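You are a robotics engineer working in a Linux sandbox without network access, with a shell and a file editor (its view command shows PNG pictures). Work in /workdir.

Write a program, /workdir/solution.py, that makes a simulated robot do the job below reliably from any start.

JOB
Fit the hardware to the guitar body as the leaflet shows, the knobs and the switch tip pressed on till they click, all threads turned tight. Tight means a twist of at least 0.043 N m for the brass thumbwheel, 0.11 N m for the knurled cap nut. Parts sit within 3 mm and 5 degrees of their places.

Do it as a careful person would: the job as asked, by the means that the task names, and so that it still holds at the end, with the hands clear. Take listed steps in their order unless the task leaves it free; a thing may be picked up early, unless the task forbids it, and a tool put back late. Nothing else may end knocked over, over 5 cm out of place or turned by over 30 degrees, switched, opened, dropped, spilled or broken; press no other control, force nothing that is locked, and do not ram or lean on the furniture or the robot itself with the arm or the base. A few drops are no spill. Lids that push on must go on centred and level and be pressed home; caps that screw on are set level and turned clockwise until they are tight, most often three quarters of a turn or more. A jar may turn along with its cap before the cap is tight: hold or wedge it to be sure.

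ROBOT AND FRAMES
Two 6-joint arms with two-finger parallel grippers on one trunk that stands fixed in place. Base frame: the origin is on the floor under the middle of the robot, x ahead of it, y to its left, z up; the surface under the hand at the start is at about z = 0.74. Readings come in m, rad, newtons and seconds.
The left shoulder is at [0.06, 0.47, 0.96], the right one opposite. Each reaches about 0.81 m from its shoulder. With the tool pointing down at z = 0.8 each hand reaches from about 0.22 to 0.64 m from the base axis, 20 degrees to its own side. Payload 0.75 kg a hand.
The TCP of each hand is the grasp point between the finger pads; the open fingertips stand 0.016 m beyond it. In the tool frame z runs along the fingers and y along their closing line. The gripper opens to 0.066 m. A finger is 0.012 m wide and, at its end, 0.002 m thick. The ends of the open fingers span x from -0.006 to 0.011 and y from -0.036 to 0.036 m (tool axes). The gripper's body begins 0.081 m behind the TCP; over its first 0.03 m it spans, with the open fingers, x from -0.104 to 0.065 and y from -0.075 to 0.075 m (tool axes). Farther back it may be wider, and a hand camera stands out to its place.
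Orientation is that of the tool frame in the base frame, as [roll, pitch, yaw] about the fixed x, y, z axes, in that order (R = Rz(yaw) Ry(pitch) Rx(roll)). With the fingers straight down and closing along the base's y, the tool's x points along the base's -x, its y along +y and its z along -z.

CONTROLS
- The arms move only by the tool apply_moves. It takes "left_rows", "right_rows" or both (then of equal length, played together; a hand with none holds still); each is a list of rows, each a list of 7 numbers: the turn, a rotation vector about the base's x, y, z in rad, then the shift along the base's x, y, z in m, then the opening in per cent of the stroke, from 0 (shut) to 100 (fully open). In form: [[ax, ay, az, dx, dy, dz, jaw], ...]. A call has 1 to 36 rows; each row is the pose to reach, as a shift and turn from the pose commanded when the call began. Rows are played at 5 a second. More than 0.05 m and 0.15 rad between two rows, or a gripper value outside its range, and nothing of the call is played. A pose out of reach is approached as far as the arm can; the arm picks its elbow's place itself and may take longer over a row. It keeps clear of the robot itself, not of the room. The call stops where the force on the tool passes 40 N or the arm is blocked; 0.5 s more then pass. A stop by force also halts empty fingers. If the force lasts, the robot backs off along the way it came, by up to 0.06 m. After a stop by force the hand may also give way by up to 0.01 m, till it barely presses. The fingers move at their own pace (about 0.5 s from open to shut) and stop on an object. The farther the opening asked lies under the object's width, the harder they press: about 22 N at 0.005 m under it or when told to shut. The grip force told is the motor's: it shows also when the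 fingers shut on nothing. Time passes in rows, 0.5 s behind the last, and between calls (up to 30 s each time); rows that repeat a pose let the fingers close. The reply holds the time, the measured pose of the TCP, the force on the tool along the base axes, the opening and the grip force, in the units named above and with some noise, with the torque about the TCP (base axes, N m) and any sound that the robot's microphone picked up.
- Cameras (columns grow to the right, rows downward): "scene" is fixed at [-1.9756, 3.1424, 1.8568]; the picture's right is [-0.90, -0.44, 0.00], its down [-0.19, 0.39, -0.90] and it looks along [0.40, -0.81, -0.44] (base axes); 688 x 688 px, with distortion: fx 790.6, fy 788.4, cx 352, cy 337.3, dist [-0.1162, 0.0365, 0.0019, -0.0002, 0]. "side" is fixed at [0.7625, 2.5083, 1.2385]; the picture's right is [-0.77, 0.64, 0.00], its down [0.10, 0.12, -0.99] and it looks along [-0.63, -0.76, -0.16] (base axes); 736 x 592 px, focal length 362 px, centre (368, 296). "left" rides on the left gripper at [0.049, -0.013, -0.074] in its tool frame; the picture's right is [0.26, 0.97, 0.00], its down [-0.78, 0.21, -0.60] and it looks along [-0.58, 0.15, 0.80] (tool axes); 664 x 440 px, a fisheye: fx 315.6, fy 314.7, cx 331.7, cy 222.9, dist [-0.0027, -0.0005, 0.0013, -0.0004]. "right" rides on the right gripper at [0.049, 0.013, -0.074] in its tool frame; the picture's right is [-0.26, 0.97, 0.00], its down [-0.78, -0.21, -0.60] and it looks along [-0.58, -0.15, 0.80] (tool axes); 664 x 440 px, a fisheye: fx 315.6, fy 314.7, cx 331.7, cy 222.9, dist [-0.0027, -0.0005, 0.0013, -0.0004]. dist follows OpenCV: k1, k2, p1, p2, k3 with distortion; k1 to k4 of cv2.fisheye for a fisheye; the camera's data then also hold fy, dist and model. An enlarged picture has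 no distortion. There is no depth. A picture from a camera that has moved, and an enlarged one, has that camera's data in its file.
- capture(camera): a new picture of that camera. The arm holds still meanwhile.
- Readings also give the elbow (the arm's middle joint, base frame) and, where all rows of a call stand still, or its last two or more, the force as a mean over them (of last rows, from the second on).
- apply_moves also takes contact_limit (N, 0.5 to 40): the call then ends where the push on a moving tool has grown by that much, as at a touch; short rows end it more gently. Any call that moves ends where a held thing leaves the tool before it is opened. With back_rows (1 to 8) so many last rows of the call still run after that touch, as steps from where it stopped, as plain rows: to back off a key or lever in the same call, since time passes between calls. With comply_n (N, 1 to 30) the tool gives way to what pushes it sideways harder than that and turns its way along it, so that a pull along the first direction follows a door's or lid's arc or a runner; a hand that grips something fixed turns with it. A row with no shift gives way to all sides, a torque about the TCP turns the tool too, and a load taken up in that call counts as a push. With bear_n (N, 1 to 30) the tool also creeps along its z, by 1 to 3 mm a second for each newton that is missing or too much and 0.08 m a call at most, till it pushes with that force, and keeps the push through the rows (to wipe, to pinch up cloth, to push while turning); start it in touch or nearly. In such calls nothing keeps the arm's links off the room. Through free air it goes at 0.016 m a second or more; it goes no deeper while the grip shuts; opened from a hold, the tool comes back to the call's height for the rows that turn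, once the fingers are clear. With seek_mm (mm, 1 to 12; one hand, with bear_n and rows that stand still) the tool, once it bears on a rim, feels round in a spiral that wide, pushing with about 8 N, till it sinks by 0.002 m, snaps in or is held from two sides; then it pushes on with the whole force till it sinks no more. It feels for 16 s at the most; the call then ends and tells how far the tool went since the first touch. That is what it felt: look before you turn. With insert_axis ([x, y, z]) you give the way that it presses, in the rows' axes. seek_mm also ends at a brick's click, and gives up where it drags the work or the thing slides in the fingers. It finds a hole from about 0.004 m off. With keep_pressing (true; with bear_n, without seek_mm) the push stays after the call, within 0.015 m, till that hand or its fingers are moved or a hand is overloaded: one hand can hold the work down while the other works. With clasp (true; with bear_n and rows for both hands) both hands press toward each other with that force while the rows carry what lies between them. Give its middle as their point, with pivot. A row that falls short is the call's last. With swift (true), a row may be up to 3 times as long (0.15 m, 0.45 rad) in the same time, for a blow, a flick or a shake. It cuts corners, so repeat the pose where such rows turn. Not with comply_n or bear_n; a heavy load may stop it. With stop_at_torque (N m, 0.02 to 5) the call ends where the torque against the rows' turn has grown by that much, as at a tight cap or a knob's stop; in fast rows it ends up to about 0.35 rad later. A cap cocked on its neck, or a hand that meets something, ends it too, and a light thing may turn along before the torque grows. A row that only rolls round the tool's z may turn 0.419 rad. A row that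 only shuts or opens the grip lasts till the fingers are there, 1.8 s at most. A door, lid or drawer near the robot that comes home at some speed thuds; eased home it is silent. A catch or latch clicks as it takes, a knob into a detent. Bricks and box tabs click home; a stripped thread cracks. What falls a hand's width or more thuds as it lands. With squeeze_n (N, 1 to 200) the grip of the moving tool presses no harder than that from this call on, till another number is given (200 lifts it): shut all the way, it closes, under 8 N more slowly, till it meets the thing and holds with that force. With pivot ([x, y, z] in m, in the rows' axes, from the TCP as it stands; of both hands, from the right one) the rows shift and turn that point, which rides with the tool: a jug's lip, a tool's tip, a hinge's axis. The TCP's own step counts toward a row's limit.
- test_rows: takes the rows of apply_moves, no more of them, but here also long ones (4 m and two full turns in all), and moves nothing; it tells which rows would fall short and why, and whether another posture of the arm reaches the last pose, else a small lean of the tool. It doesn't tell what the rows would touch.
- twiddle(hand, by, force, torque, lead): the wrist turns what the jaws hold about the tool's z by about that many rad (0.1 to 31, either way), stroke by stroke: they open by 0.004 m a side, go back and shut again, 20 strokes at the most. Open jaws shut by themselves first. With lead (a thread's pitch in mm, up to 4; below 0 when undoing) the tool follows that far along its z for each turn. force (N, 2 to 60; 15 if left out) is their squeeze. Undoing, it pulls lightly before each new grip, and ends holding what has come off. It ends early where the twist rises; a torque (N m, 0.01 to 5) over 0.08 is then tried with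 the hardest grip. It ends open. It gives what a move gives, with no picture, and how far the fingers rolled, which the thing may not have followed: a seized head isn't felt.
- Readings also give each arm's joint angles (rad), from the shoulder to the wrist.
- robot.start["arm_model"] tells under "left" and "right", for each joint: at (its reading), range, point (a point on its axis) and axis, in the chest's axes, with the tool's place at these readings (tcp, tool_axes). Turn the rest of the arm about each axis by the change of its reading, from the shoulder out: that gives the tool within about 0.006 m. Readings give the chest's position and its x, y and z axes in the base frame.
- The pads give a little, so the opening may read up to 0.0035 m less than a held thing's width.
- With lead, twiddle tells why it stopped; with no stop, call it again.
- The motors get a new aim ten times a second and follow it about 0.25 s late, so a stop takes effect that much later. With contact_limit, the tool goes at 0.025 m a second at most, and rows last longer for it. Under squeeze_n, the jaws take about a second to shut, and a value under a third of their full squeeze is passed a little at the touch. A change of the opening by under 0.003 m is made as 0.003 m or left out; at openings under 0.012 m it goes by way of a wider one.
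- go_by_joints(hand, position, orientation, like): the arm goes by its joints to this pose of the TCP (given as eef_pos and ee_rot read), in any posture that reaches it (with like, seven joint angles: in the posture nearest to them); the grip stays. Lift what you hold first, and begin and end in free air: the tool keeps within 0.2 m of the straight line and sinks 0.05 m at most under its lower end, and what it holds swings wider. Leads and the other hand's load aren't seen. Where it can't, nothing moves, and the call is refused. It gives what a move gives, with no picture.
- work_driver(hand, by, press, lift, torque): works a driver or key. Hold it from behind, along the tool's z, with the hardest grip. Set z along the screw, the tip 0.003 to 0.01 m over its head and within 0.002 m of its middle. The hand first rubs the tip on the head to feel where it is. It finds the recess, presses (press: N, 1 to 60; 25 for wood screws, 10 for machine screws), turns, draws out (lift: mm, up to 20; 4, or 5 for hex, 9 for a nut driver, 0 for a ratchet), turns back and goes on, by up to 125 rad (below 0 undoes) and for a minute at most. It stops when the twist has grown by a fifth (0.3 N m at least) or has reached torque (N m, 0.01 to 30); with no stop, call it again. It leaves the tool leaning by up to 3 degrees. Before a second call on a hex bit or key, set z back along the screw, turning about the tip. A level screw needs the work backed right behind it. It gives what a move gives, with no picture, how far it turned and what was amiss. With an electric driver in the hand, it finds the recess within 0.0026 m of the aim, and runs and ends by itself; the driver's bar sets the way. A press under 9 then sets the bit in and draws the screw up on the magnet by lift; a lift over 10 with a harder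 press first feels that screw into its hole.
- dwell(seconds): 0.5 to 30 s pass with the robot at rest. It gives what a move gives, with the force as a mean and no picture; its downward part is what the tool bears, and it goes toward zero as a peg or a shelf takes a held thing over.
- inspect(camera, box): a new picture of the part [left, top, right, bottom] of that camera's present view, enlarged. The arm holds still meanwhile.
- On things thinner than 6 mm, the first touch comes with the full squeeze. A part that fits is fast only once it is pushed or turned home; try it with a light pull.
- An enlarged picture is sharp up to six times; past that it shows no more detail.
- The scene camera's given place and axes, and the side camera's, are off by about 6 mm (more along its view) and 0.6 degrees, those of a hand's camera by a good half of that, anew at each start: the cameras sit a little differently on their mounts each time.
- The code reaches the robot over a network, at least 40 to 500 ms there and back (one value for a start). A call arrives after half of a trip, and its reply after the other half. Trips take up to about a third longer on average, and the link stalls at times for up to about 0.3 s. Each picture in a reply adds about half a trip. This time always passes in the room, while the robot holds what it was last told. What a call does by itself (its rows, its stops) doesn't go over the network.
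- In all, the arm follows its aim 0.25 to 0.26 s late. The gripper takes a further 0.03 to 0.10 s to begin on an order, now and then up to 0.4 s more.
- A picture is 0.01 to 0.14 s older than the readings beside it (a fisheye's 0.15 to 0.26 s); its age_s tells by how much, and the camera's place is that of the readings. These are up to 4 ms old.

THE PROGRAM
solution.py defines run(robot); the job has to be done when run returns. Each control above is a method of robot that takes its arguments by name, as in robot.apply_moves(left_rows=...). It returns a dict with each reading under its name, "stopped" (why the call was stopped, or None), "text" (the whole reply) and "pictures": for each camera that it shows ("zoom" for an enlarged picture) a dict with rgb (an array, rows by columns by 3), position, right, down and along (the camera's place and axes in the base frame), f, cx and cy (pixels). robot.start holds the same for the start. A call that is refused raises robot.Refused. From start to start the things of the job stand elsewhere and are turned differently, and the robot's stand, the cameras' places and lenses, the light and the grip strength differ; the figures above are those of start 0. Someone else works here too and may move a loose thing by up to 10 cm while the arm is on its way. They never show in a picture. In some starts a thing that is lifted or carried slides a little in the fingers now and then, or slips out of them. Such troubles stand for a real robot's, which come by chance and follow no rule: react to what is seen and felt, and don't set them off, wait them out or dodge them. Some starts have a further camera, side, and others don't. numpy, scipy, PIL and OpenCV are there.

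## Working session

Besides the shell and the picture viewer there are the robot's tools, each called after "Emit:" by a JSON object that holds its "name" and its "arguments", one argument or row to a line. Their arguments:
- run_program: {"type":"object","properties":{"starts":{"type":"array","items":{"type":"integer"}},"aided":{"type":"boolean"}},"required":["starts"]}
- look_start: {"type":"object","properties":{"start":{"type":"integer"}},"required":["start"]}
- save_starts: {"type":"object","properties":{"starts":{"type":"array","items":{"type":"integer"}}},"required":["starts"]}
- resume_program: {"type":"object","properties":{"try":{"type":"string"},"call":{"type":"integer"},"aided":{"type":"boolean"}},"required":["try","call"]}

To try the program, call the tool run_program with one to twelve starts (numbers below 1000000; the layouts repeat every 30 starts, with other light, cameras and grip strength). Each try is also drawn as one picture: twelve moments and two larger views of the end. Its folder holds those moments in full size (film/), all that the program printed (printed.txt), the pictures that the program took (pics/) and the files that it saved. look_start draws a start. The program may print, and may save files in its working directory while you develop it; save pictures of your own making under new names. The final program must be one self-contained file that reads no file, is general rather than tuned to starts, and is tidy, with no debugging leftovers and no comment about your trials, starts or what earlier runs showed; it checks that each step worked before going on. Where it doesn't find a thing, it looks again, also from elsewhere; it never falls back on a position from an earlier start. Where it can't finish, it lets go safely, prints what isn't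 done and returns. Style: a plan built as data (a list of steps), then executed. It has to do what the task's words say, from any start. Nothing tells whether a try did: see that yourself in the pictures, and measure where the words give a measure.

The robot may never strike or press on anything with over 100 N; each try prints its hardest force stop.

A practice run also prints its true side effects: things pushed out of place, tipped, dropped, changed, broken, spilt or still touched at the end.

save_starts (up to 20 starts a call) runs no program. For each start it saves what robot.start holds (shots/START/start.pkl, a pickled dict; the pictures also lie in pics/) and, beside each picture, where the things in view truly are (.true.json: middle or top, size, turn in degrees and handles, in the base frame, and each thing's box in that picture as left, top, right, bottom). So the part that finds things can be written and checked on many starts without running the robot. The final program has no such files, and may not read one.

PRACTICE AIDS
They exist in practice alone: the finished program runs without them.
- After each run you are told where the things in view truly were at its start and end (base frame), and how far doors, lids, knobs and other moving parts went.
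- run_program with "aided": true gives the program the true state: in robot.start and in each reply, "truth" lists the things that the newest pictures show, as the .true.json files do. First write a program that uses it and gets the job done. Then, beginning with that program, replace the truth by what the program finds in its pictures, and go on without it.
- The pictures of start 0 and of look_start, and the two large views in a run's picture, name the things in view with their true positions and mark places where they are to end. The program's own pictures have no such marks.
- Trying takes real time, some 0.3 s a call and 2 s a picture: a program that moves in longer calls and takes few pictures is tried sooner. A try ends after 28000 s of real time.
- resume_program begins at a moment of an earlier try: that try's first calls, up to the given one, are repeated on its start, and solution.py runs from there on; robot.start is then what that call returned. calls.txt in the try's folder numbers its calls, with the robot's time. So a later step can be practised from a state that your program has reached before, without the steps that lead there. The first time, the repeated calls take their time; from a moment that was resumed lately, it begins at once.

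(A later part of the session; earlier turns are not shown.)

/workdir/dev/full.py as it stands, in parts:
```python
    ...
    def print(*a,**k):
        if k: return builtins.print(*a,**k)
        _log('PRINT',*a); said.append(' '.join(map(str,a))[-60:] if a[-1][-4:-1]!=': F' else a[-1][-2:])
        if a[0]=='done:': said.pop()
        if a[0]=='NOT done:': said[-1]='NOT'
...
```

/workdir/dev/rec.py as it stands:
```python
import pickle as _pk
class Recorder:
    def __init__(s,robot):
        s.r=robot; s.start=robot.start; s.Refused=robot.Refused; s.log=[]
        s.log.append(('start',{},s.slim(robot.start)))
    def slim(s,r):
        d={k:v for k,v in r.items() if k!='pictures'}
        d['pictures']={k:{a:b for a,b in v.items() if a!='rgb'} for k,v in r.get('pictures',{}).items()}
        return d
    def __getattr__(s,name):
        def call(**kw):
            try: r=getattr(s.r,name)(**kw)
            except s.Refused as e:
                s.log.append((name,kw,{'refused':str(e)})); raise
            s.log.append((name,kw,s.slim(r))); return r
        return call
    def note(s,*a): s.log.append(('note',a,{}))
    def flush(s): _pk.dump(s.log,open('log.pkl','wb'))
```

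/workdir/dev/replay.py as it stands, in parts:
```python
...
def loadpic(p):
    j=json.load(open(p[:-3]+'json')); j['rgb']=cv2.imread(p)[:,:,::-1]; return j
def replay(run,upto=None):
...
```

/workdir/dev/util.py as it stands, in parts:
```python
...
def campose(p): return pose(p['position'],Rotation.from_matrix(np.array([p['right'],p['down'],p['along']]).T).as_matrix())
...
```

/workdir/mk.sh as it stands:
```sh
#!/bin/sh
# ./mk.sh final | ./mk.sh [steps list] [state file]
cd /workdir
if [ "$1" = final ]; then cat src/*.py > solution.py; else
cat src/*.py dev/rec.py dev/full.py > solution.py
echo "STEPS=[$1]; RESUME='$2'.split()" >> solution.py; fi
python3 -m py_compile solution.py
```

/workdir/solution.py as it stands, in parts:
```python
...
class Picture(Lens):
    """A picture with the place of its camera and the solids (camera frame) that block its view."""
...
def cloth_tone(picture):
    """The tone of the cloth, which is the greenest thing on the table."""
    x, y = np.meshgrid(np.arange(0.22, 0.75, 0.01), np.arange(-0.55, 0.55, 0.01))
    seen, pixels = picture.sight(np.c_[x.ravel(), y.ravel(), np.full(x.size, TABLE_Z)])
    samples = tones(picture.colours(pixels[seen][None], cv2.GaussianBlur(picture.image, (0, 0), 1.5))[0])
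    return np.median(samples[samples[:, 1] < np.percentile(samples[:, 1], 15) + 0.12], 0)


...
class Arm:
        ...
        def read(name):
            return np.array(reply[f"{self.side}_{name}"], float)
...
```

View /tmp/a.png

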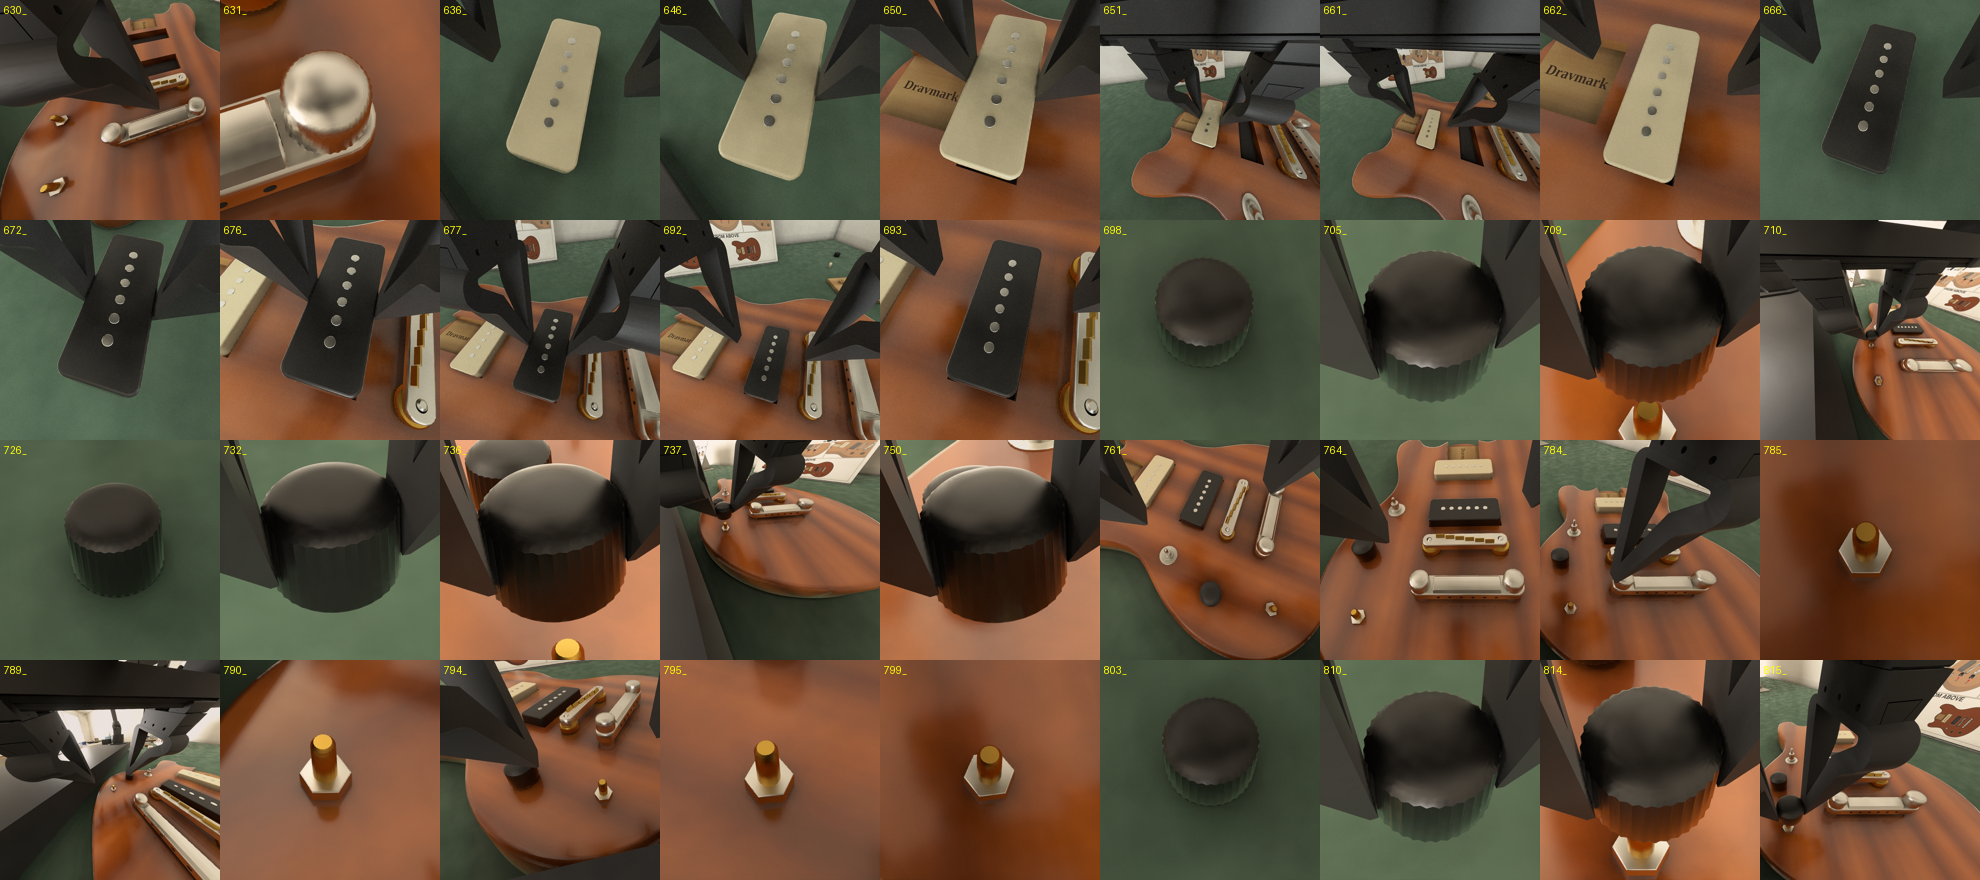

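Emit:
{"name": "save_starts", "arguments": {
  "starts": [400,401,402,403,404,405,406,407,408,409,410,411,412,413,414,415,416,417,418,419]
}}

```text
shots/400: start.pkl, pics/000_scene.true.json, pics/000_right.true.json, pics/000_left.true.json, pics/000_side.true.json
shots/401: start.pkl, pics/000_scene.true.json, pics/000_right.true.json, pics/000_left.true.json, pics/000_side.true.json
shots/402: start.pkl, pics/000_scene.true.json, pics/000_right.true.json, pics/000_left.true.json, pics/000_side.true.json
shots/403: start.pkl, pics/000_scene.true.json, pics/000_right.true.json, pics/000_left.true.json, pics/000_side.true.json
shots/404: start.pkl, pics/000_scene.true.json, pics/000_right.true.json, pics/000_left.true.json, pics/000_side.true.json
shots/405: start.pkl, pics/000_scene.true.json, pics/000_right.true.json, pics/000_left.true.json, pics/000_side.true.json
shots/406: start.pkl, pics/000_scene.true.json, pics/000_right.true.json, pics/000_left.true.json, pics/000_side.true.json
shots/407: start.pkl, pics/000_scene.true.json, pics/000_right.true.json, pics/000_left.true.json, pics/000_side.true.json
shots/408: start.pkl, pics/000_scene.true.json, pics/000_right.true.json, pics/000_left.true.json, pics/000_side.true.json
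shots/409: start.pkl, pics/000_scene.true.json, pics/000_right.true.json, pics/000_left.true.json, pics/000_side.true.json
shots/410: start.pkl, pics/000_scene.true.json, pics/000_right.true.json, pics/000_left.true.json, pics/000_side.true.json
shots/411: start.pkl, pics/000_scene.true.json, pics/000_right.true.json, pics/000_left.true.json, pics/000_side.true.json
shots/412: start.pkl, pics/000_scene.true.json, pics/000_right.true.json, pics/000_left.true.json, pics/000_side.true.json
shots/413: start.pkl, pics/000_scene.true.json, pics/000_right.true.json, pics/000_left.true.json, pics/000_side.true.json
shots/414: start.pkl, pics/000_scene.true.json, pics/000_right.true.json, pics/000_left.true.json, pics/000_side.true.json
shots/415: start.pkl, pics/000_scene.true.json, pics/000_right.true.json, pics/000_left.true.json, pics/000_side.true.json
shots/416: start.pkl, pics/000_scene.true.json, pics/000_right.true.json, pics/000_left.true.json, pics/000_side.true.json
shots/417: start.pkl, pics/000_scene.true.json, pics/000_right.true.json, pics/000_left.true.json, pics/000_side.true.json
shots/418: start.pkl, pics/000_scene.true.json, pics/000_right.true.json, pics/000_left.true.json, pics/000_side.true.json
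shots/419: start.pkl, pics/000_scene.true.json, pics/000_right.true.json, pics/000_left.true.json, pics/000_side.true.json
```

Emit:
{"name": "save_starts", "arguments": {
  "starts": [420,421,422,423,424,425,426,427,428,429,430,431,432,433,434,435,436,437,438,439]
}}

```text
shots/420: start.pkl, pics/000_scene.true.json, pics/000_right.true.json, pics/000_left.true.json, pics/000_side.true.json
shots/421: start.pkl, pics/000_scene.true.json, pics/000_right.true.json, pics/000_left.true.json, pics/000_side.true.json
shots/422: start.pkl, pics/000_scene.true.json, pics/000_right.true.json, pics/000_left.true.json, pics/000_side.true.json
shots/423: start.pkl, pics/000_scene.true.json, pics/000_right.true.json, pics/000_left.true.json, pics/000_side.true.json
shots/424: start.pkl, pics/000_scene.true.json, pics/000_right.true.json, pics/000_left.true.json, pics/000_side.true.json
shots/425: start.pkl, pics/000_scene.true.json, pics/000_right.true.json, pics/000_left.true.json, pics/000_side.true.json
shots/426: start.pkl, pics/000_scene.true.json, pics/000_right.true.json, pics/000_left.true.json, pics/000_side.true.json
shots/427: start.pkl, pics/000_scene.true.json, pics/000_right.true.json, pics/000_left.true.json, pics/000_side.true.json
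shots/428: start.pkl, pics/000_scene.true.json, pics/000_right.true.json, pics/000_left.true.json, pics/000_side.true.json
shots/429: start.pkl, pics/000_scene.true.json, pics/000_right.true.json, pics/000_left.true.json, pics/000_side.true.json
shots/430: start.pkl, pics/000_scene.true.json, pics/000_right.true.json, pics/000_left.true.json, pics/000_side.true.json
shots/431: start.pkl, pics/000_scene.true.json, pics/000_right.true.json, pics/000_left.true.json, pics/000_side.true.json
shots/432: start.pkl, pics/000_scene.true.json, pics/000_right.true.json, pics/000_left.true.json, pics/000_side.true.json
shots/433: start.pkl, pics/000_scene.true.json, pics/000_right.true.json, pics/000_left.true.json, pics/000_side.true.json
shots/434: start.pkl, pics/000_scene.true.json, pics/000_right.true.json, pics/000_left.true.json, pics/000_side.true.json
shots/435: start.pkl, pics/000_scene.true.json, pics/000_right.true.json, pics/000_left.true.json, pics/000_side.true.json
shots/436: start.pkl, pics/000_scene.true.json, pics/000_right.true.json, pics/000_left.true.json, pics/000_side.true.json
shots/437: start.pkl, pics/000_scene.true.json, pics/000_right.true.json, pics/000_left.true.json, pics/000_side.true.json
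shots/438: start.pkl, pics/000_scene.true.json, pics/000_right.true.json, pics/000_left.true.json, pics/000_side.true.json
shots/439: start.pkl, pics/000_scene.true.json, pics/000_right.true.json, pics/000_left.true.json, pics/000_side.true.json
```

```bash
cd /workdir; cat > t83.py <<'EOF'
exec(open('dev/replay.py').read())
rows=[]
for n in [328]+list(range(400,440)):
    out=[n]
    for s in ('left','right'):
        d=loadpic(f'shots/{n}/pics/000_{s}.png'); p=Picture(d,campose(d),[])
        c=cloth_tone(p); g=p.image[...,1]
        sharp=np.percentile(abs(cv2.Sobel(g,-1,1,0)),99.7)/8
        out+=[np.exp(c[0]),c[1],c[2],sharp]
    rows.append(out)
for r in sorted(rows,key=lambda r:-r[1]): print('%d L %.0f %.2f %.2f s%.0f | R %.0f %.2f %.2f s%.0f'%tuple(r))
EOF
python3 t83.py; ./mk.sh final; cp solution.py /tmp/final_031.py; rm -rf /tmp/src_031; cp -r src /tmp/src_031; diff /tmp/final_029.py solution.py | grep -c '^[<>]'
```

```text
401 L 135 -0.23 -0.22 s56 | R 129 -0.23 -0.24 s63
403 L 126 -0.15 -0.25 s53 | R 99 -0.21 -0.21 s52
328 L 124 -0.15 -0.25 s50 | R 108 -0.14 -0.28 s58
416 L 120 -0.20 -0.24 s61 | R 95 -0.23 -0.21 s53
410 L 117 -0.25 -0.25 s59 | R 136 -0.31 -0.13 s64
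406 L 114 -0.16 -0.26 s49 | R 100 -0.21 -0.23 s49
438 L 112 -0.18 -0.28 s53 | R 104 -0.17 -0.26 s56
418 L 109 -0.19 -0.27 s43 | R 98 -0.23 -0.24 s47
420 L 109 -0.18 -0.26 s48 | R 103 -0.20 -0.26 s60
412 L 108 -0.21 -0.26 s37 | R 102 -0.17 -0.29 s63
434 L 107 -0.19 -0.22 s57 | R 103 -0.14 -0.24 s42
433 L 105 -0.22 -0.24 s49 | R 91 -0.20 -0.22 s53
439 L 104 -0.24 -0.17 s50 | R 109 -0.24 -0.17 s47
408 L 102 -0.20 -0.23 s37 | R 117 -0.20 -0.23 s59
425 L 101 -0.22 -0.22 s50 | R 98 -0.22 -0.20 s45
424 L 100 -0.18 -0.25 s51 | R 79 -0.15 -0.28 s39
427 L 100 -0.20 -0.23 s56 | R 67 -0.19 -0.27 s28
422 L 100 -0.20 -0.22 s60 | R 88 -0.20 -0.24 s51
404 L 99 -0.24 -0.18 s61 | R 101 -0.28 -0.10 s57
421 L 99 -0.19 -0.20 s54 | R 83 -0.17 -0.23 s38
429 L 99 -0.38 -0.16 s47 | R 100 -0.19 -0.30 s49
400 L 99 -0.26 -0.21 s55 | R 90 -0.20 -0.28 s63
405 L 98 -0.19 -0.20 s62 | R 87 -0.17 -0.23 s55
402 L 98 -0.15 -0.29 s54 | R 77 -0.16 -0.30 s38
409 L 98 -0.18 -0.27 s50 | R 98 -0.20 -0.24 s46
415 L 98 -0.21 -0.27 s56 | R 96 -0.17 -0.31 s47
407 L 97 -0.14 -0.27 s58 | R 90 -0.18 -0.24 s59
437 L 97 -0.19 -0.24 s41 | R 84 -0.17 -0.28 s52
414 L 96 -0.24 -0.19 s41 | R 101 -0.25 -0.22 s61
430 L 95 -0.20 -0.19 s56 | R 80 -0.20 -0.22 s60
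431 L 95 -0.15 -0.29 s62 | R 83 -0.16 -0.30 s51
413 L 95 -0.21 -0.23 s54 | R 98 -0.22 -0.23 s48
411 L 93 -0.28 -0.15 s49 | R 84 -0.24 -0.15 s48
436 L 91 -0.19 -0.30 s60 | R 94 -0.21 -0.26 s55
426 L 91 -0.17 -0.26 s50 | R 91 -0.15 -0.29 s61
428 L 89 -0.18 -0.21 s51 | R 72 -0.20 -0.21 s51
423 L 89 -0.18 -0.30 s45 | R 82 -0.18 -0.26 s46
432 L 88 -0.29 -0.18 s51 | R 105 -0.21 -0.23 s72
435 L 87 -0.16 -0.32 s44 | R 86 -0.14 -0.32 s37
419 L 79 -0.20 -0.30 s52 | R 89 -0.17 -0.29 s50
417 L 78 -0.22 -0.25 s58 | R 82 -0.19 -0.26 s44
42
```

Emit:
{"name": "run_program", "arguments": {
  "starts": [328,401,403,404,406,410,416,417,427,428,429,435]
}}

```text
start 328: the program ran to its end; ended at 1089 s after 606 calls; force stops 0; side effects: none; picture: runs/034_start328/film.png
truly, at the start (base frame, m): cream pickup middle [0.405, 0.454, 0.753], turned -78.0 degrees; black pickup middle [0.33, 0.074, 0.753], turned 177.0 degrees; bridge middle [0.656, 0.339, 0.747], turned 21.0 degrees; stop tailpiece middle [0.512, 0.241, 0.747], turned -91.0 degrees; brass thumbwheel middle [0.447, -0.269, 0.759], turned 80.0 degrees; brass thumbwheel middle [0.439, -0.313, 0.759], turned 80.0 degrees; knurled cap nut middle [0.391, -0.352, 0.747], turned 95.0 degrees; knurled cap nut middle [0.583, -0.405, 0.747], turned -1.0 degrees; control knob middle [0.367, -0.351, 0.748], turned 122.0 degrees; control knob middle [0.655, -0.336, 0.748], turned 55.0 degrees; switch tip middle [0.673, -0.442, 0.748], turned -40.0 degrees; peg board middle [0.469, -0.318, 0.75], turned -100.0 degrees; guitar body middle [0.568, -0.014, 0.773], turned -90.0 degrees
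truly, at the end (base frame, m): cream pickup middle [0.428, 0.047, 0.781], turned -126.0 degrees; black pickup middle [0.378, -0.021, 0.781], turned 54.0 degrees; bridge middle [0.35, -0.06, 0.797], turned 54.0 degrees; stop tailpiece middle [0.322, -0.096, 0.794], turned -126.0 degrees; brass thumbwheel middle [0.379, -0.081, 0.787], turned 97.0 degrees; brass thumbwheel middle [0.319, -0.038, 0.787], turned 111.0 degrees; knurled cap nut middle [0.289, -0.072, 0.805], turned -51.0 degrees; knurled cap nut middle [0.355, -0.121, 0.805], turned -175.0 degrees; control knob middle [0.26, 0.001, 0.794], turned 175.0 degrees; control knob middle [0.232, -0.058, 0.794], turned 111.0 degrees; switch tip middle [0.313, 0.039, 0.805], turned 28.0 degrees; peg board middle [0.469, -0.318, 0.75], turned -100.0 degrees; pole piece middle [0.225, 0.673, 0.758], turned 90.0 degrees; pole piece middle [0.225, 0.701, 0.758], turned 90.0 degrees; wound coil middle [0.31, 0.705, 0.747], turned -86.0 degrees; drilled block middle [0.225, 0.715, 0.747], turned -90.0 degrees
done: look over the table
done: bring the guitar body within reach
done: thumbwheel onto the near post
done: thumbwheel onto the far post
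done: bridge onto the posts
done: tailpiece onto the studs
done: cap nut onto the near stud
done: cap nut onto the far stud
done: cream pickup into the neck cavity
done: black pickup into the bridge cavity
done: knob onto the first shaft
done: knob onto the second shaft
done: switch tip onto the lever

start 401: the program ran to its end; ended at 1121 s after 631 calls; force stops 0; side effects: none; picture: runs/034_start401/film.png
truly, at the start (base frame, m): cream pickup middle [0.319, 0.24, 0.753], turned 152.0 degrees; black pickup middle [0.499, 0.277, 0.753], turned 120.0 degrees; bridge middle [0.534, 0.419, 0.747], turned -29.0 degrees; stop tailpiece middle [0.436, 0.433, 0.747], turned -120.0 degrees; brass thumbwheel middle [0.502, -0.28, 0.759], turned 101.0 degrees; brass thumbwheel middle [0.51, -0.324, 0.759], turned 101.0 degrees; knurled cap nut middle [0.367, -0.09, 0.747], turned -38.0 degrees; control knob middle [0.399, -0.263, 0.748], turned -162.0 degrees; control knob middle [0.514, -0.451, 0.748], turned -136.0 degrees; switch tip middle [0.726, -0.268, 0.748], turned 4.0 degrees; peg board middle [0.54, -0.318, 0.75], turned -79.0 degrees; guitar body middle [0.568, -0.014, 0.773], turned -90.0 degrees
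truly, at the end (base frame, m): cream pickup middle [0.436, 0.042, 0.781], turned -123.0 degrees; black pickup middle [0.39, -0.027, 0.781], turned 56.0 degrees; bridge middle [0.364, -0.068, 0.797], turned 56.0 degrees; stop tailpiece middle [0.338, -0.106, 0.794], turned -124.0 degrees; brass thumbwheel middle [0.394, -0.088, 0.787], turned 62.0 degrees; brass thumbwheel middle [0.333, -0.047, 0.787], turned 146.0 degrees; knurled cap nut middle [0.372, -0.129, 0.805], turned -41.0 degrees; knurled cap nut middle [0.304, -0.083, 0.805], turned 113.0 degrees; control knob middle [0.271, -0.011, 0.794], turned -120.0 degrees; control knob middle [0.246, -0.071, 0.794], turned -78.0 degrees; switch tip middle [0.322, 0.029, 0.804], turned 42.0 degrees; pole piece middle [0.225, 0.673, 0.758], turned 90.0 degrees; peg board middle [0.54, -0.318, 0.75], turned -79.0 degrees; pole piece middle [0.225, 0.701, 0.758], turned 90.0 degrees; wound coil middle [0.31, 0.705, 0.747], turned -86.0 degrees; pickup cover middle [0.4, 0.7, 0.752], turned -93.0 degrees
done: look over the table
done: bring the guitar body within reach
done: thumbwheel onto the near post
done: thumbwheel onto the far post
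done: bridge onto the posts
done: tailpiece onto the studs
done: cap nut onto the near stud
done: cap nut onto the far stud
done: cream pickup into the neck cavity
done: black pickup into the bridge cavity
done: knob onto the first shaft
done: knob onto the second shaft
done: switch tip onto the lever

start 403: the program ran to its end; ended at 1133 s after 612 calls; force stops 0; side effects: none; picture: runs/034_start403/film.png
truly, at the start (base frame, m): cream pickup middle [0.551, 0.268, 0.753], turned 105.0 degrees; black pickup middle [0.438, 0.323, 0.753], turned 93.0 degrees; bridge middle [0.697, 0.28, 0.747], turned -6.0 degrees; stop tailpiece middle [0.573, 0.418, 0.747], turned -165.0 degrees; brass thumbwheel middle [0.495, -0.303, 0.759], turned 95.0 degrees; brass thumbwheel middle [0.499, -0.347, 0.759], turned 95.0 degrees; knurled cap nut middle [0.399, -0.329, 0.747], turned 173.0 degrees; knurled cap nut middle [0.362, -0.187, 0.747], turned 110.0 degrees; control knob middle [0.665, -0.336, 0.748], turned 150.0 degrees; control knob middle [0.673, -0.408, 0.748], turned -16.0 degrees; switch tip middle [0.425, -0.268, 0.748], turned -125.0 degrees; guitar body middle [0.568, -0.014, 0.773], turned -90.0 degrees; peg board middle [0.528, -0.345, 0.75], turned -85.0 degrees
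truly, at the end (base frame, m): cream pickup middle [0.436, 0.044, 0.781], turned 56.0 degrees; black pickup middle [0.39, -0.025, 0.781], turned 56.0 degrees; bridge middle [0.363, -0.065, 0.797], turned -124.0 degrees; stop tailpiece middle [0.336, -0.103, 0.794], turned -125.0 degrees; brass thumbwheel middle [0.393, -0.086, 0.787], turned 146.0 degrees; brass thumbwheel middle [0.332, -0.044, 0.787], turned 144.0 degrees; knurled cap nut middle [0.371, -0.126, 0.805], turned -36.0 degrees; knurled cap nut middle [0.303, -0.08, 0.805], turned -103.0 degrees; control knob middle [0.245, -0.067, 0.794], turned -154.0 degrees; control knob middle [0.271, -0.008, 0.794], turned 53.0 degrees; switch tip middle [0.322, 0.032, 0.805], turned -78.0 degrees; peg board middle [0.528, -0.345, 0.75], turned -85.0 degrees; pole piece middle [0.225, 0.673, 0.758], turned 90.0 degrees; pole piece middle [0.225, 0.701, 0.758], turned 90.0 degrees; wound coil middle [0.31, 0.705, 0.747], turned -86.0 degrees; pickup cover middle [0.4, 0.7, 0.752], turned -93.0 degrees
done: look over the table
done: bring the guitar body within reach
done: thumbwheel onto the near post
done: thumbwheel onto the far post
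done: bridge onto the posts
done: tailpiece onto the studs
done: cap nut onto the near stud
done: cap nut onto the far stud
done: cream pickup into the neck cavity
done: black pickup into the bridge cavity
done: knob onto the first shaft
done: knob onto the second shaft
done: switch tip onto the lever

start 404: the program ran to its end; ended at 1260 s after 690 calls; force stops 0; side effects: none; picture: runs/034_start404/film.png
truly, at the start (base frame, m): cream pickup middle [0.567, 0.406, 0.753], turned 138.0 degrees; black pickup middle [0.551, 0.278, 0.753], turned -167.0 degrees; bridge middle [0.423, 0.271, 0.747], turned 4.0 degrees; stop tailpiece middle [0.63, 0.261, 0.747], turned 172.0 degrees; brass thumbwheel middle [0.468, -0.311, 0.759], turned 100.0 degrees; brass thumbwheel middle [0.476, -0.355, 0.759], turned 100.0 degrees; knurled cap nut middle [0.379, -0.047, 0.747], turned -164.0 degrees; knurled cap nut middle [0.397, -0.417, 0.747], turned -40.0 degrees; control knob middle [0.388, -0.117, 0.748], turned 30.0 degrees; control knob middle [0.401, -0.371, 0.748], turned 104.0 degrees; switch tip middle [0.509, -0.262, 0.748], turned 112.0 degrees; peg board middle [0.506, -0.35, 0.75], turned -80.0 degrees; guitar body middle [0.568, -0.014, 0.773], turned -90.0 degrees
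truly, at the end (base frame, m): cream pickup middle [0.427, 0.048, 0.781], turned 53.0 degrees; black pickup middle [0.378, -0.019, 0.781], turned -126.0 degrees; bridge middle [0.349, -0.058, 0.797], turned 53.0 degrees; stop tailpiece middle [0.322, -0.094, 0.794], turned -127.0 degrees; brass thumbwheel middle [0.379, -0.08, 0.787], turned 144.0 degrees; brass thumbwheel middle [0.319, -0.036, 0.787], turned -121.0 degrees; knurled cap nut middle [0.289, -0.07, 0.805], turned -13.0 degrees; knurled cap nut middle [0.355, -0.119, 0.805], turned 143.0 degrees; control knob middle [0.232, -0.055, 0.794], turned 65.0 degrees; control knob middle [0.26, 0.003, 0.794], turned 158.0 degrees; switch tip middle [0.313, 0.041, 0.804], turned 71.0 degrees; peg board middle [0.506, -0.35, 0.75], turned -80.0 degrees; pole piece middle [0.225, 0.673, 0.758], turned 90.0 degrees; pole piece middle [0.225, 0.701, 0.758], turned 90.0 degrees; wound coil middle [0.31, 0.705, 0.747], turned -86.0 degrees; drilled block middle [0.225, 0.715, 0.747], turned -90.0 degrees
done: look over the table
done: bring the guitar body within reach
done: thumbwheel onto the near post
done: thumbwheel onto the far post
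done: bridge onto the posts
tailpiece onto the studs: the tailpiece slipped out of the fingers
done: tailpiece onto the studs
done: cap nut onto the near stud
done: cap nut onto the far stud
done: cream pickup into the neck cavity
done: black pickup into the bridge cavity
done: knob onto the first shaft
done: knob onto the second shaft
done: switch tip onto the lever

start 406: the program ran to its end; ended at 1179 s after 737 calls; force stops 0; side effects: none; picture: runs/034_start406/film.png
truly, at the start (base frame, m): cream pickup middle [0.399, 0.306, 0.753], turned -10.0 degrees; black pickup middle [0.352, -0.029, 0.753], turned -170.0 degrees; bridge middle [0.473, 0.441, 0.747], turned 161.0 degrees; stop tailpiece middle [0.706, 0.306, 0.747], turned -128.0 degrees; brass thumbwheel middle [0.46, -0.291, 0.759], turned 88.0 degrees; brass thumbwheel middle [0.459, -0.336, 0.759], turned 88.0 degrees; knurled cap nut middle [0.647, -0.245, 0.747], turned 110.0 degrees; knurled cap nut middle [0.629, -0.398, 0.747], turned 148.0 degrees; control knob middle [0.625, -0.247, 0.748], turned -88.0 degrees; control knob middle [0.452, -0.471, 0.748], turned -16.0 degrees; peg board middle [0.489, -0.337, 0.75], turned -92.0 degrees; guitar body middle [0.568, -0.014, 0.773], turned -90.0 degrees
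truly, at the end (base frame, m): cream pickup middle [0.424, 0.038, 0.781], turned 55.0 degrees; black pickup middle [0.376, -0.032, 0.781], turned -125.0 degrees; bridge middle [0.348, -0.071, 0.797], turned 55.0 degrees; stop tailpiece middle [0.323, -0.109, 0.794], turned -125.0 degrees; brass thumbwheel middle [0.379, -0.093, 0.787], turned 112.0 degrees; brass thumbwheel middle [0.318, -0.05, 0.787], turned 74.0 degrees; knurled cap nut middle [0.356, -0.133, 0.805], turned -64.0 degrees; knurled cap nut middle [0.289, -0.086, 0.805], turned -19.0 degrees; control knob middle [0.258, -0.013, 0.794], turned -67.0 degrees; control knob middle [0.231, -0.073, 0.794], turned 55.0 degrees; switch tip middle [0.309, 0.026, 0.804], turned 33.0 degrees; peg board middle [0.489, -0.337, 0.75], turned -92.0 degrees; pole piece middle [0.225, 0.673, 0.758], turned 90.0 degrees; pole piece middle [0.225, 0.701, 0.758], turned 90.0 degrees; wound coil middle [0.31, 0.705, 0.747], turned -86.0 degrees; pickup cover middle [0.4, 0.7, 0.752], turned -93.0 degrees
done: look over the table
done: bring the guitar body within reach
done: thumbwheel onto the near post
done: thumbwheel onto the far post
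done: bridge onto the posts
done: tailpiece onto the studs
done: cap nut onto the near stud
done: cap nut onto the far stud
cream pickup into the neck cavity: the cream pickup slipped out of the fingers
cream pickup into the neck cavity: the cream pickup slipped out of the fingers
done: cream pickup into the neck cavity
done: black pickup into the bridge cavity
done: knob onto the first shaft
done: knob onto the second shaft
done: switch tip onto the lever

start 410: the program ran to its end; ended at 1148 s after 691 calls; force stops 0; side effects: none; picture: runs/034_start410/film.png
truly, at the start (base frame, m): cream pickup middle [0.592, 0.429, 0.753], turned -121.0 degrees; black pickup middle [0.683, 0.222, 0.753], turned -70.0 degrees; bridge middle [0.714, 0.31, 0.747], turned -132.0 degrees; stop tailpiece middle [0.491, 0.246, 0.747], turned 166.0 degrees; brass thumbwheel middle [0.483, -0.369, 0.759], turned 104.0 degrees; brass thumbwheel middle [0.494, -0.412, 0.759], turned 104.0 degrees; knurled cap nut middle [0.486, -0.33, 0.747], turned -179.0 degrees; knurled cap nut middle [0.443, -0.37, 0.747], turned -112.0 degrees; control knob middle [0.77, -0.383, 0.748], turned -93.0 degrees; control knob middle [0.281, -0.197, 0.748], turned 104.0 degrees; switch tip middle [0.566, -0.312, 0.748], turned 119.0 degrees; peg board middle [0.523, -0.405, 0.75], turned -76.0 degrees; guitar body middle [0.618, -0.064, 0.773], turned -90.0 degrees
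truly, at the end (base frame, m): cream pickup middle [0.451, 0.022, 0.781], turned -134.0 degrees; black pickup middle [0.392, -0.038, 0.781], turned -134.0 degrees; bridge middle [0.359, -0.074, 0.797], turned -134.0 degrees; stop tailpiece middle [0.327, -0.107, 0.794], turned -134.0 degrees; brass thumbwheel middle [0.332, -0.048, 0.787], turned 92.0 degrees; brass thumbwheel middle [0.386, -0.099, 0.787], turned 79.0 degrees; knurled cap nut middle [0.356, -0.135, 0.805], turned 89.0 degrees; knurled cap nut middle [0.298, -0.078, 0.805], turned 68.0 degrees; control knob middle [0.243, -0.055, 0.794], turned -99.0 degrees; control knob middle [0.279, -0.001, 0.794], turned 155.0 degrees; switch tip middle [0.336, 0.03, 0.804], turned 138.0 degrees; pole piece middle [0.275, 0.623, 0.758], turned 90.0 degrees; pole piece middle [0.275, 0.651, 0.758], turned 90.0 degrees; peg board middle [0.523, -0.405, 0.75], turned -76.0 degrees; drilled block middle [0.275, 0.665, 0.747], turned -90.0 degrees; wound coil middle [0.36, 0.655, 0.747], turned -86.0 degrees
done: look over the table
done: bring the guitar body within reach
done: thumbwheel onto the near post
done: thumbwheel onto the far post
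done: bridge onto the posts
done: tailpiece onto the studs
done: cap nut onto the near stud
done: cap nut onto the far stud
done: cream pickup into the neck cavity
done: black pickup into the bridge cavity
done: knob onto the first shaft
done: knob onto the second shaft
done: switch tip onto the lever

start 416: the program ran to its end; ended at 1884 s after 1283 calls; force stops 0; side effects: none; picture: runs/034_start416/film.png
truly, at the start (base frame, m): cream pickup middle [0.415, 0.29, 0.753], turned -55.0 degrees; black pickup middle [0.323, 0.292, 0.753], turned -170.0 degrees; bridge middle [0.732, 0.308, 0.747], turned -24.0 degrees; stop tailpiece middle [0.593, 0.336, 0.747], turned -2.0 degrees; brass thumbwheel middle [0.472, -0.287, 0.759], turned 77.0 degrees; brass thumbwheel middle [0.461, -0.331, 0.759], turned 77.0 degrees; knurled cap nut middle [0.371, -0.371, 0.747], turned 179.0 degrees; knurled cap nut middle [0.66, -0.38, 0.747], turned -46.0 degrees; control knob middle [0.719, -0.461, 0.748], turned -14.0 degrees; guitar body middle [0.568, -0.014, 0.773], turned -90.0 degrees; peg board middle [0.49, -0.337, 0.75], turned -103.0 degrees
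truly, at the end (base frame, m): cream pickup middle [0.415, 0.29, 0.753], turned -55.0 degrees; black pickup middle [0.323, 0.292, 0.753], turned -170.0 degrees; bridge middle [0.357, -0.065, 0.797], turned -125.0 degrees; stop tailpiece middle [0.593, 0.336, 0.747], turned -2.0 degrees; brass thumbwheel middle [0.387, -0.086, 0.787], turned 99.0 degrees; brass thumbwheel middle [0.326, -0.044, 0.787], turned 114.0 degrees; knurled cap nut middle [0.371, -0.371, 0.747], turned 179.0 degrees; knurled cap nut middle [0.66, -0.38, 0.747], turned -46.0 degrees; control knob middle [0.719, -0.461, 0.748], turned -14.0 degrees; control knob middle [0.484, -0.527, 0.748], turned -175.0 degrees; switch tip middle [0.64, -0.356, 0.748], turned -116.0 degrees; peg board middle [0.49, -0.337, 0.75], turned -104.0 degrees; pole piece middle [0.225, 0.673, 0.758], turned 90.0 degrees; pole piece middle [0.225, 0.701, 0.758], turned 90.0 degrees; wound coil middle [0.31, 0.705, 0.747], turned -86.0 degrees; pickup cover middle [0.4, 0.7, 0.752], turned -93.0 degrees
done: look over the table
done: bring the guitar body within reach
done: thumbwheel onto the near post
done: thumbwheel onto the far post
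bridge onto the posts: the bridge slipped out of the fingers
bridge onto the posts: the bridge is not home
bridge onto the posts: the bridge is not home
bridge onto the posts: the bridge is not home
bridge onto the posts: the bridge is not home
bridge onto the posts: the bridge is not home
bridge onto the posts: the bridge is not home
bridge onto the posts: the bridge is not home
NOT done: bridge onto the posts
NOT done: tailpiece onto the studs
NOT done: cap nut onto the near stud
NOT done: cap nut onto the far stud
NOT done: cream pickup into the neck cavity
NOT done: black pickup into the bridge cavity
NOT done: knob onto the first shaft
NOT done: knob onto the second shaft
NOT done: switch tip onto the lever

start 417: the program ran to its end; ended at 1174 s after 673 calls; force stops 0; side effects: none; picture: runs/034_start417/film.png
truly, at the start (base frame, m): cream pickup middle [0.627, 0.314, 0.753], turned -168.0 degrees; black pickup middle [0.515, 0.426, 0.753], turned -15.0 degrees; bridge middle [0.601, 0.444, 0.747], turned -126.0 degrees; stop tailpiece middle [0.352, 0.126, 0.747], turned -44.0 degrees; brass thumbwheel middle [0.404, -0.321, 0.759], turned 89.0 degrees; brass thumbwheel middle [0.403, -0.366, 0.759], turned 89.0 degrees; knurled cap nut middle [0.362, -0.4, 0.747], turned -6.0 degrees; knurled cap nut middle [0.362, -0.076, 0.747], turned 20.0 degrees; control knob middle [0.532, -0.42, 0.748], turned 20.0 degrees; control knob middle [0.363, -0.26, 0.748], turned -93.0 degrees; switch tip middle [0.568, -0.399, 0.748], turned 166.0 degrees; pickup cover middle [0.4, 0.7, 0.752], turned -93.0 degrees; wound coil middle [0.31, 0.705, 0.747], turned -86.0 degrees; pole piece middle [0.225, 0.673, 0.758], turned 90.0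 degrees; pole piece middle [0.225, 0.701, 0.758], turned 90.0 degrees; peg board middle [0.433, -0.366, 0.75], turned -91.0 degrees
truly, at the end (base frame, m): cream pickup middle [0.438, 0.036, 0.781], turned -124.0 degrees; black pickup middle [0.392, -0.033, 0.781], turned -123.0 degrees; bridge middle [0.365, -0.073, 0.797], turned -123.0 degrees; stop tailpiece middle [0.34, -0.112, 0.794], turned 56.0 degrees; brass thumbwheel middle [0.396, -0.094, 0.787], turned 72.0 degrees; brass thumbwheel middle [0.335, -0.053, 0.787], turned 72.0 degrees; knurled cap nut middle [0.306, -0.089, 0.805], turned -166.0 degrees; knurled cap nut middle [0.374, -0.134, 0.805], turned 162.0 degrees; control knob middle [0.248, -0.077, 0.794], turned 90.0 degrees; control knob middle [0.273, -0.017, 0.794], turned -78.0 degrees; switch tip middle [0.324, 0.024, 0.804], turned -152.0 degrees; peg board middle [0.433, -0.366, 0.75], turned -91.0 degrees; pole piece middle [0.225, 0.673, 0.758], turned 90.0 degrees; pole piece middle [0.225, 0.701, 0.758], turned 90.0 degrees; wound coil middle [0.31, 0.705, 0.747], turned -86.0 degrees; drilled block middle [0.225, 0.715, 0.747], turned -90.0 degrees
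done: look over the table
done: bring the guitar body within reach
done: thumbwheel onto the near post
done: thumbwheel onto the far post
done: bridge onto the posts
done: tailpiece onto the studs
done: cap nut onto the near stud
done: cap nut onto the far stud
done: cream pickup into the neck cavity
done: black pickup into the bridge cavity
done: knob onto the first shaft
done: knob onto the second shaft
done: switch tip onto the lever

start 427: the program ran to its end; ended at 1073 s after 660 calls; force stops 0; side effects: none; picture: runs/034_start427/film.png
truly, at the start (base frame, m): cream pickup middle [0.416, 0.196, 0.753], turned -3.0 degrees; black pickup middle [0.551, 0.209, 0.753], turned -163.0 degrees; bridge middle [0.415, 0.336, 0.747], turned -168.0 degrees; stop tailpiece middle [0.629, 0.237, 0.747], turned -18.0 degrees; brass thumbwheel middle [0.6, -0.403, 0.759], turned 102.0 degrees; brass thumbwheel middle [0.61, -0.447, 0.759], turned 102.0 degrees; knurled cap nut middle [0.5, -0.295, 0.747], turned -111.0 degrees; knurled cap nut middle [0.622, -0.327, 0.747], turned -88.0 degrees; control knob middle [0.375, -0.315, 0.748], turned 155.0 degrees; control knob middle [0.412, -0.256, 0.748], turned 67.0 degrees; switch tip middle [0.543, -0.439, 0.745], turned -45.0 degrees; peg board middle [0.639, -0.441, 0.75], turned -78.0 degrees; guitar body middle [0.618, -0.064, 0.773], turned -90.0 degrees
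truly, at the end (base frame, m): cream pickup middle [0.439, 0.023, 0.781], turned 44.0 degrees; black pickup middle [0.379, -0.036, 0.781], turned -135.0 degrees; bridge middle [0.345, -0.069, 0.797], turned -135.0 degrees; stop tailpiece middle [0.313, -0.103, 0.794], turned 44.0 degrees; brass thumbwheel middle [0.319, -0.043, 0.787], turned 105.0 degrees; brass thumbwheel middle [0.371, -0.096, 0.787], turned 141.0 degrees; knurled cap nut middle [0.284, -0.073, 0.805], turned 69.0 degrees; knurled cap nut middle [0.341, -0.131, 0.805], turned 86.0 degrees; control knob middle [0.266, 0.004, 0.794], turned -171.0 degrees; control knob middle [0.229, -0.049, 0.794], turned 94.0 degrees; switch tip middle [0.325, 0.034, 0.804], turned -8.0 degrees; pole piece middle [0.275, 0.623, 0.758], turned 90.0 degrees; pole piece middle [0.275, 0.651, 0.758], turned 90.0 degrees; drilled block middle [0.275, 0.665, 0.747], turned -90.0 degrees; wound coil middle [0.36, 0.655, 0.747], turned -86.0 degrees; pole piece middle [0.275, 0.707, 0.758], turned 90.0 degrees
done: look over the table
done: bring the guitar body within reach
done: thumbwheel onto the near post
done: thumbwheel onto the far post
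done: bridge onto the posts
done: tailpiece onto the studs
done: cap nut onto the near stud
done: cap nut onto the far stud
done: cream pickup into the neck cavity
done: black pickup into the bridge cavity
done: knob onto the first shaft
done: knob onto the second shaft
done: switch tip onto the lever

start 428: the program ran to its end; ended at 1226 s after 762 calls; force stops 0; side effects: none; picture: runs/034_start428/film.png
truly, at the start (base frame, m): cream pickup middle [0.537, 0.254, 0.753], turned -48.0 degrees; black pickup middle [0.479, 0.46, 0.753], turned 166.0 degrees; bridge middle [0.309, 0.16, 0.747], turned -89.0 degrees; stop tailpiece middle [0.729, 0.357, 0.747], turned -168.0 degrees; brass thumbwheel middle [0.464, -0.308, 0.759], turned 103.0 degrees; brass thumbwheel middle [0.474, -0.352, 0.759], turned 103.0 degrees; knurled cap nut middle [0.457, -0.456, 0.747], turned -156.0 degrees; knurled cap nut middle [0.427, -0.345, 0.749], turned 122.0 degrees; control knob middle [0.389, -0.221, 0.748], turned -113.0 degrees; control knob middle [0.697, -0.322, 0.748], turned -12.0 degrees; switch tip middle [0.649, -0.446, 0.748], turned -152.0 degrees; peg board middle [0.503, -0.346, 0.75], turned -77.0 degrees; guitar body middle [0.568, -0.014, 0.773], turned -90.0 degrees
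truly, at the end (base frame, m): cream pickup middle [0.434, 0.038, 0.781], turned -125.0 degrees; black pickup middle [0.386, -0.031, 0.781], turned 55.0 degrees; bridge middle [0.358, -0.07, 0.797], turned -125.0 degrees; stop tailpiece middle [0.332, -0.109, 0.794], turned 55.0 degrees; brass thumbwheel middle [0.388, -0.092, 0.787], turned 126.0 degrees; brass thumbwheel middle [0.328, -0.05, 0.787], turned 87.0 degrees; knurled cap nut middle [0.365, -0.132, 0.805], turned 32.0 degrees; knurled cap nut middle [0.298, -0.085, 0.805], turned -136.0 degrees; control knob middle [0.267, -0.012, 0.794], turned -95.0 degrees; control knob middle [0.24, -0.071, 0.794], turned 29.0 degrees; switch tip middle [0.32, 0.027, 0.805], turned -95.0 degrees; peg board middle [0.503, -0.346, 0.75], turned -77.0 degrees; wound coil middle [0.31, 0.705, 0.747], turned -86.0 degrees; pickup cover middle [0.4, 0.7, 0.752], turned -93.0 degrees; drilled block middle [0.225, 0.715, 0.747], turned -90.0 degrees
done: look over the table
bring the guitar body within reach: the bridge slipped out of the fingers
done: bring the guitar body within reach
done: thumbwheel onto the near post
done: thumbwheel onto the far post
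done: bridge onto the posts
done: tailpiece onto the studs
done: cap nut onto the near stud
done: cap nut onto the far stud
done: cream pickup into the neck cavity
done: black pickup into the bridge cavity
done: knob onto the first shaft
done: knob onto the second shaft
done: switch tip onto the lever

start 429: the program ran to its end; ended at 1032 s after 659 calls; force stops 0; side effects: none; picture: runs/034_start429/film.png
truly, at the start (base frame, m): cream pickup middle [0.559, 0.275, 0.753], turned -138.0 degrees; black pickup middle [0.552, 0.414, 0.753], turned -14.0 degrees; bridge middle [0.458, 0.269, 0.747], turned -73.0 degrees; stop tailpiece middle [0.676, 0.412, 0.747], turned -72.0 degrees; brass thumbwheel middle [0.44, -0.296, 0.759], turned 87.0 degrees; brass thumbwheel middle [0.438, -0.341, 0.759], turned 87.0 degrees; knurled cap nut middle [0.585, -0.327, 0.747], turned 133.0 degrees; knurled cap nut middle [0.635, -0.46, 0.747], turned 128.0 degrees; control knob middle [0.635, -0.412, 0.748], turned 151.0 degrees; switch tip middle [0.376, -0.253, 0.748], turned -114.0 degrees; peg board middle [0.468, -0.343, 0.75], turned -93.0 degrees; guitar body middle [0.568, -0.014, 0.773], turned -90.0 degrees
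truly, at the end (base frame, m): cream pickup middle [0.441, 0.038, 0.781], turned -122.0 degrees; black pickup middle [0.396, -0.034, 0.781], turned -122.0 degrees; bridge middle [0.371, -0.074, 0.797], turned -123.0 degrees; stop tailpiece middle [0.346, -0.113, 0.794], turned -123.0 degrees; brass thumbwheel middle [0.402, -0.094, 0.787], turned 103.0 degrees; brass thumbwheel middle [0.339, -0.054, 0.787], turned 85.0 degrees; knurled cap nut middle [0.311, -0.091, 0.805], turned -42.0 degrees; knurled cap nut middle [0.381, -0.135, 0.805], turned -38.0 degrees; control knob middle [0.253, -0.081, 0.794], turned -157.0 degrees; control knob middle [0.277, -0.02, 0.794], turned 69.0 degrees; switch tip middle [0.327, 0.022, 0.805], turned -117.0 degrees; peg board middle [0.468, -0.343, 0.75], turned -93.0 degrees; pole piece middle [0.225, 0.673, 0.758], turned 90.0 degrees; pole piece middle [0.225, 0.701, 0.758], turned 90.0 degrees; wound coil middle [0.31, 0.705, 0.747], turned -86.0 degrees; pickup cover middle [0.4, 0.7, 0.752], turned -93.0 degrees
done: look over the table
done: bring the guitar body within reach
done: thumbwheel onto the near post
done: thumbwheel onto the far post
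done: bridge onto the posts
tailpiece onto the studs: the tailpiece slipped out of the fingers
done: tailpiece onto the studs
done: cap nut onto the near stud
done: cap nut onto the far stud
done: cream pickup into the neck cavity
done: black pickup into the bridge cavity
done: knob onto the first shaft
done: knob onto the second shaft
done: switch tip onto the lever

start 435: the program ran to its end; ended at 1399 s after 847 calls; force stops 0; side effects: none; picture: runs/034_start435/film.png
truly, at the start (base frame, m): cream pickup middle [0.346, 0.413, 0.753], turned 13.0 degrees; black pickup middle [0.642, 0.339, 0.753], turned 58.0 degrees; bridge middle [0.721, 0.251, 0.747], turned -109.0 degrees; stop tailpiece middle [0.443, 0.35, 0.747], turned 123.0 degrees; brass thumbwheel middle [0.496, -0.277, 0.759], turned 99.0 degrees; brass thumbwheel middle [0.503, -0.321, 0.759], turned 99.0 degrees; knurled cap nut middle [0.67, -0.319, 0.747], turned 2.0 degrees; knurled cap nut middle [0.369, -0.383, 0.747], turned -5.0 degrees; control knob middle [0.413, -0.259, 0.748], turned -73.0 degrees; control knob middle [0.638, -0.45, 0.748], turned -91.0 degrees; switch tip middle [0.363, -0.27, 0.748], turned -121.0 degrees; peg board middle [0.533, -0.317, 0.75], turned -81.0 degrees; guitar body middle [0.568, -0.014, 0.773], turned -90.0 degrees
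truly, at the end (base frame, m): cream pickup middle [0.432, 0.036, 0.781], turned 56.0 degrees; black pickup middle [0.386, -0.034, 0.781], turned 56.0 degrees; bridge middle [0.359, -0.074, 0.797], turned -124.0 degrees; stop tailpiece middle [0.333, -0.112, 0.794], turned 56.0 degrees; brass thumbwheel middle [0.389, -0.095, 0.787], turned 66.0 degrees; brass thumbwheel middle [0.328, -0.053, 0.787], turned 91.0 degrees; knurled cap nut middle [0.367, -0.135, 0.805], turned 178.0 degrees; knurled cap nut middle [0.299, -0.089, 0.805], turned -176.0 degrees; control knob middle [0.267, -0.017, 0.794], turned -30.0 degrees; control knob middle [0.241, -0.076, 0.794], turned -22.0 degrees; switch tip middle [0.318, 0.023, 0.804], turned -80.0 degrees; pole piece middle [0.225, 0.673, 0.758], turned 90.0 degrees; peg board middle [0.53, -0.317, 0.75], turned -81.0 degrees; pole piece middle [0.225, 0.701, 0.758], turned 90.0 degrees; wound coil middle [0.31, 0.705, 0.747], turned -86.0 degrees; pickup cover middle [0.4, 0.7, 0.752], turned -93.0 degrees
done: look over the table
done: bring the guitar body within reach
thumbwheel onto the near post: the thumbwheel slipped out of the fingers
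done: thumbwheel onto the near post
done: thumbwheel onto the far post
bridge onto the posts: the bridge slipped out of the fingers
done: bridge onto the posts
done: tailpiece onto the studs
done: cap nut onto the near stud
done: cap nut onto the far stud
done: cream pickup into the neck cavity
black pickup into the bridge cavity: the black pickup slipped out of the fingers
done: black pickup into the bridge cavity
done: knob onto the first shaft
done: knob onto the second shaft
done: switch tip onto the lever
```

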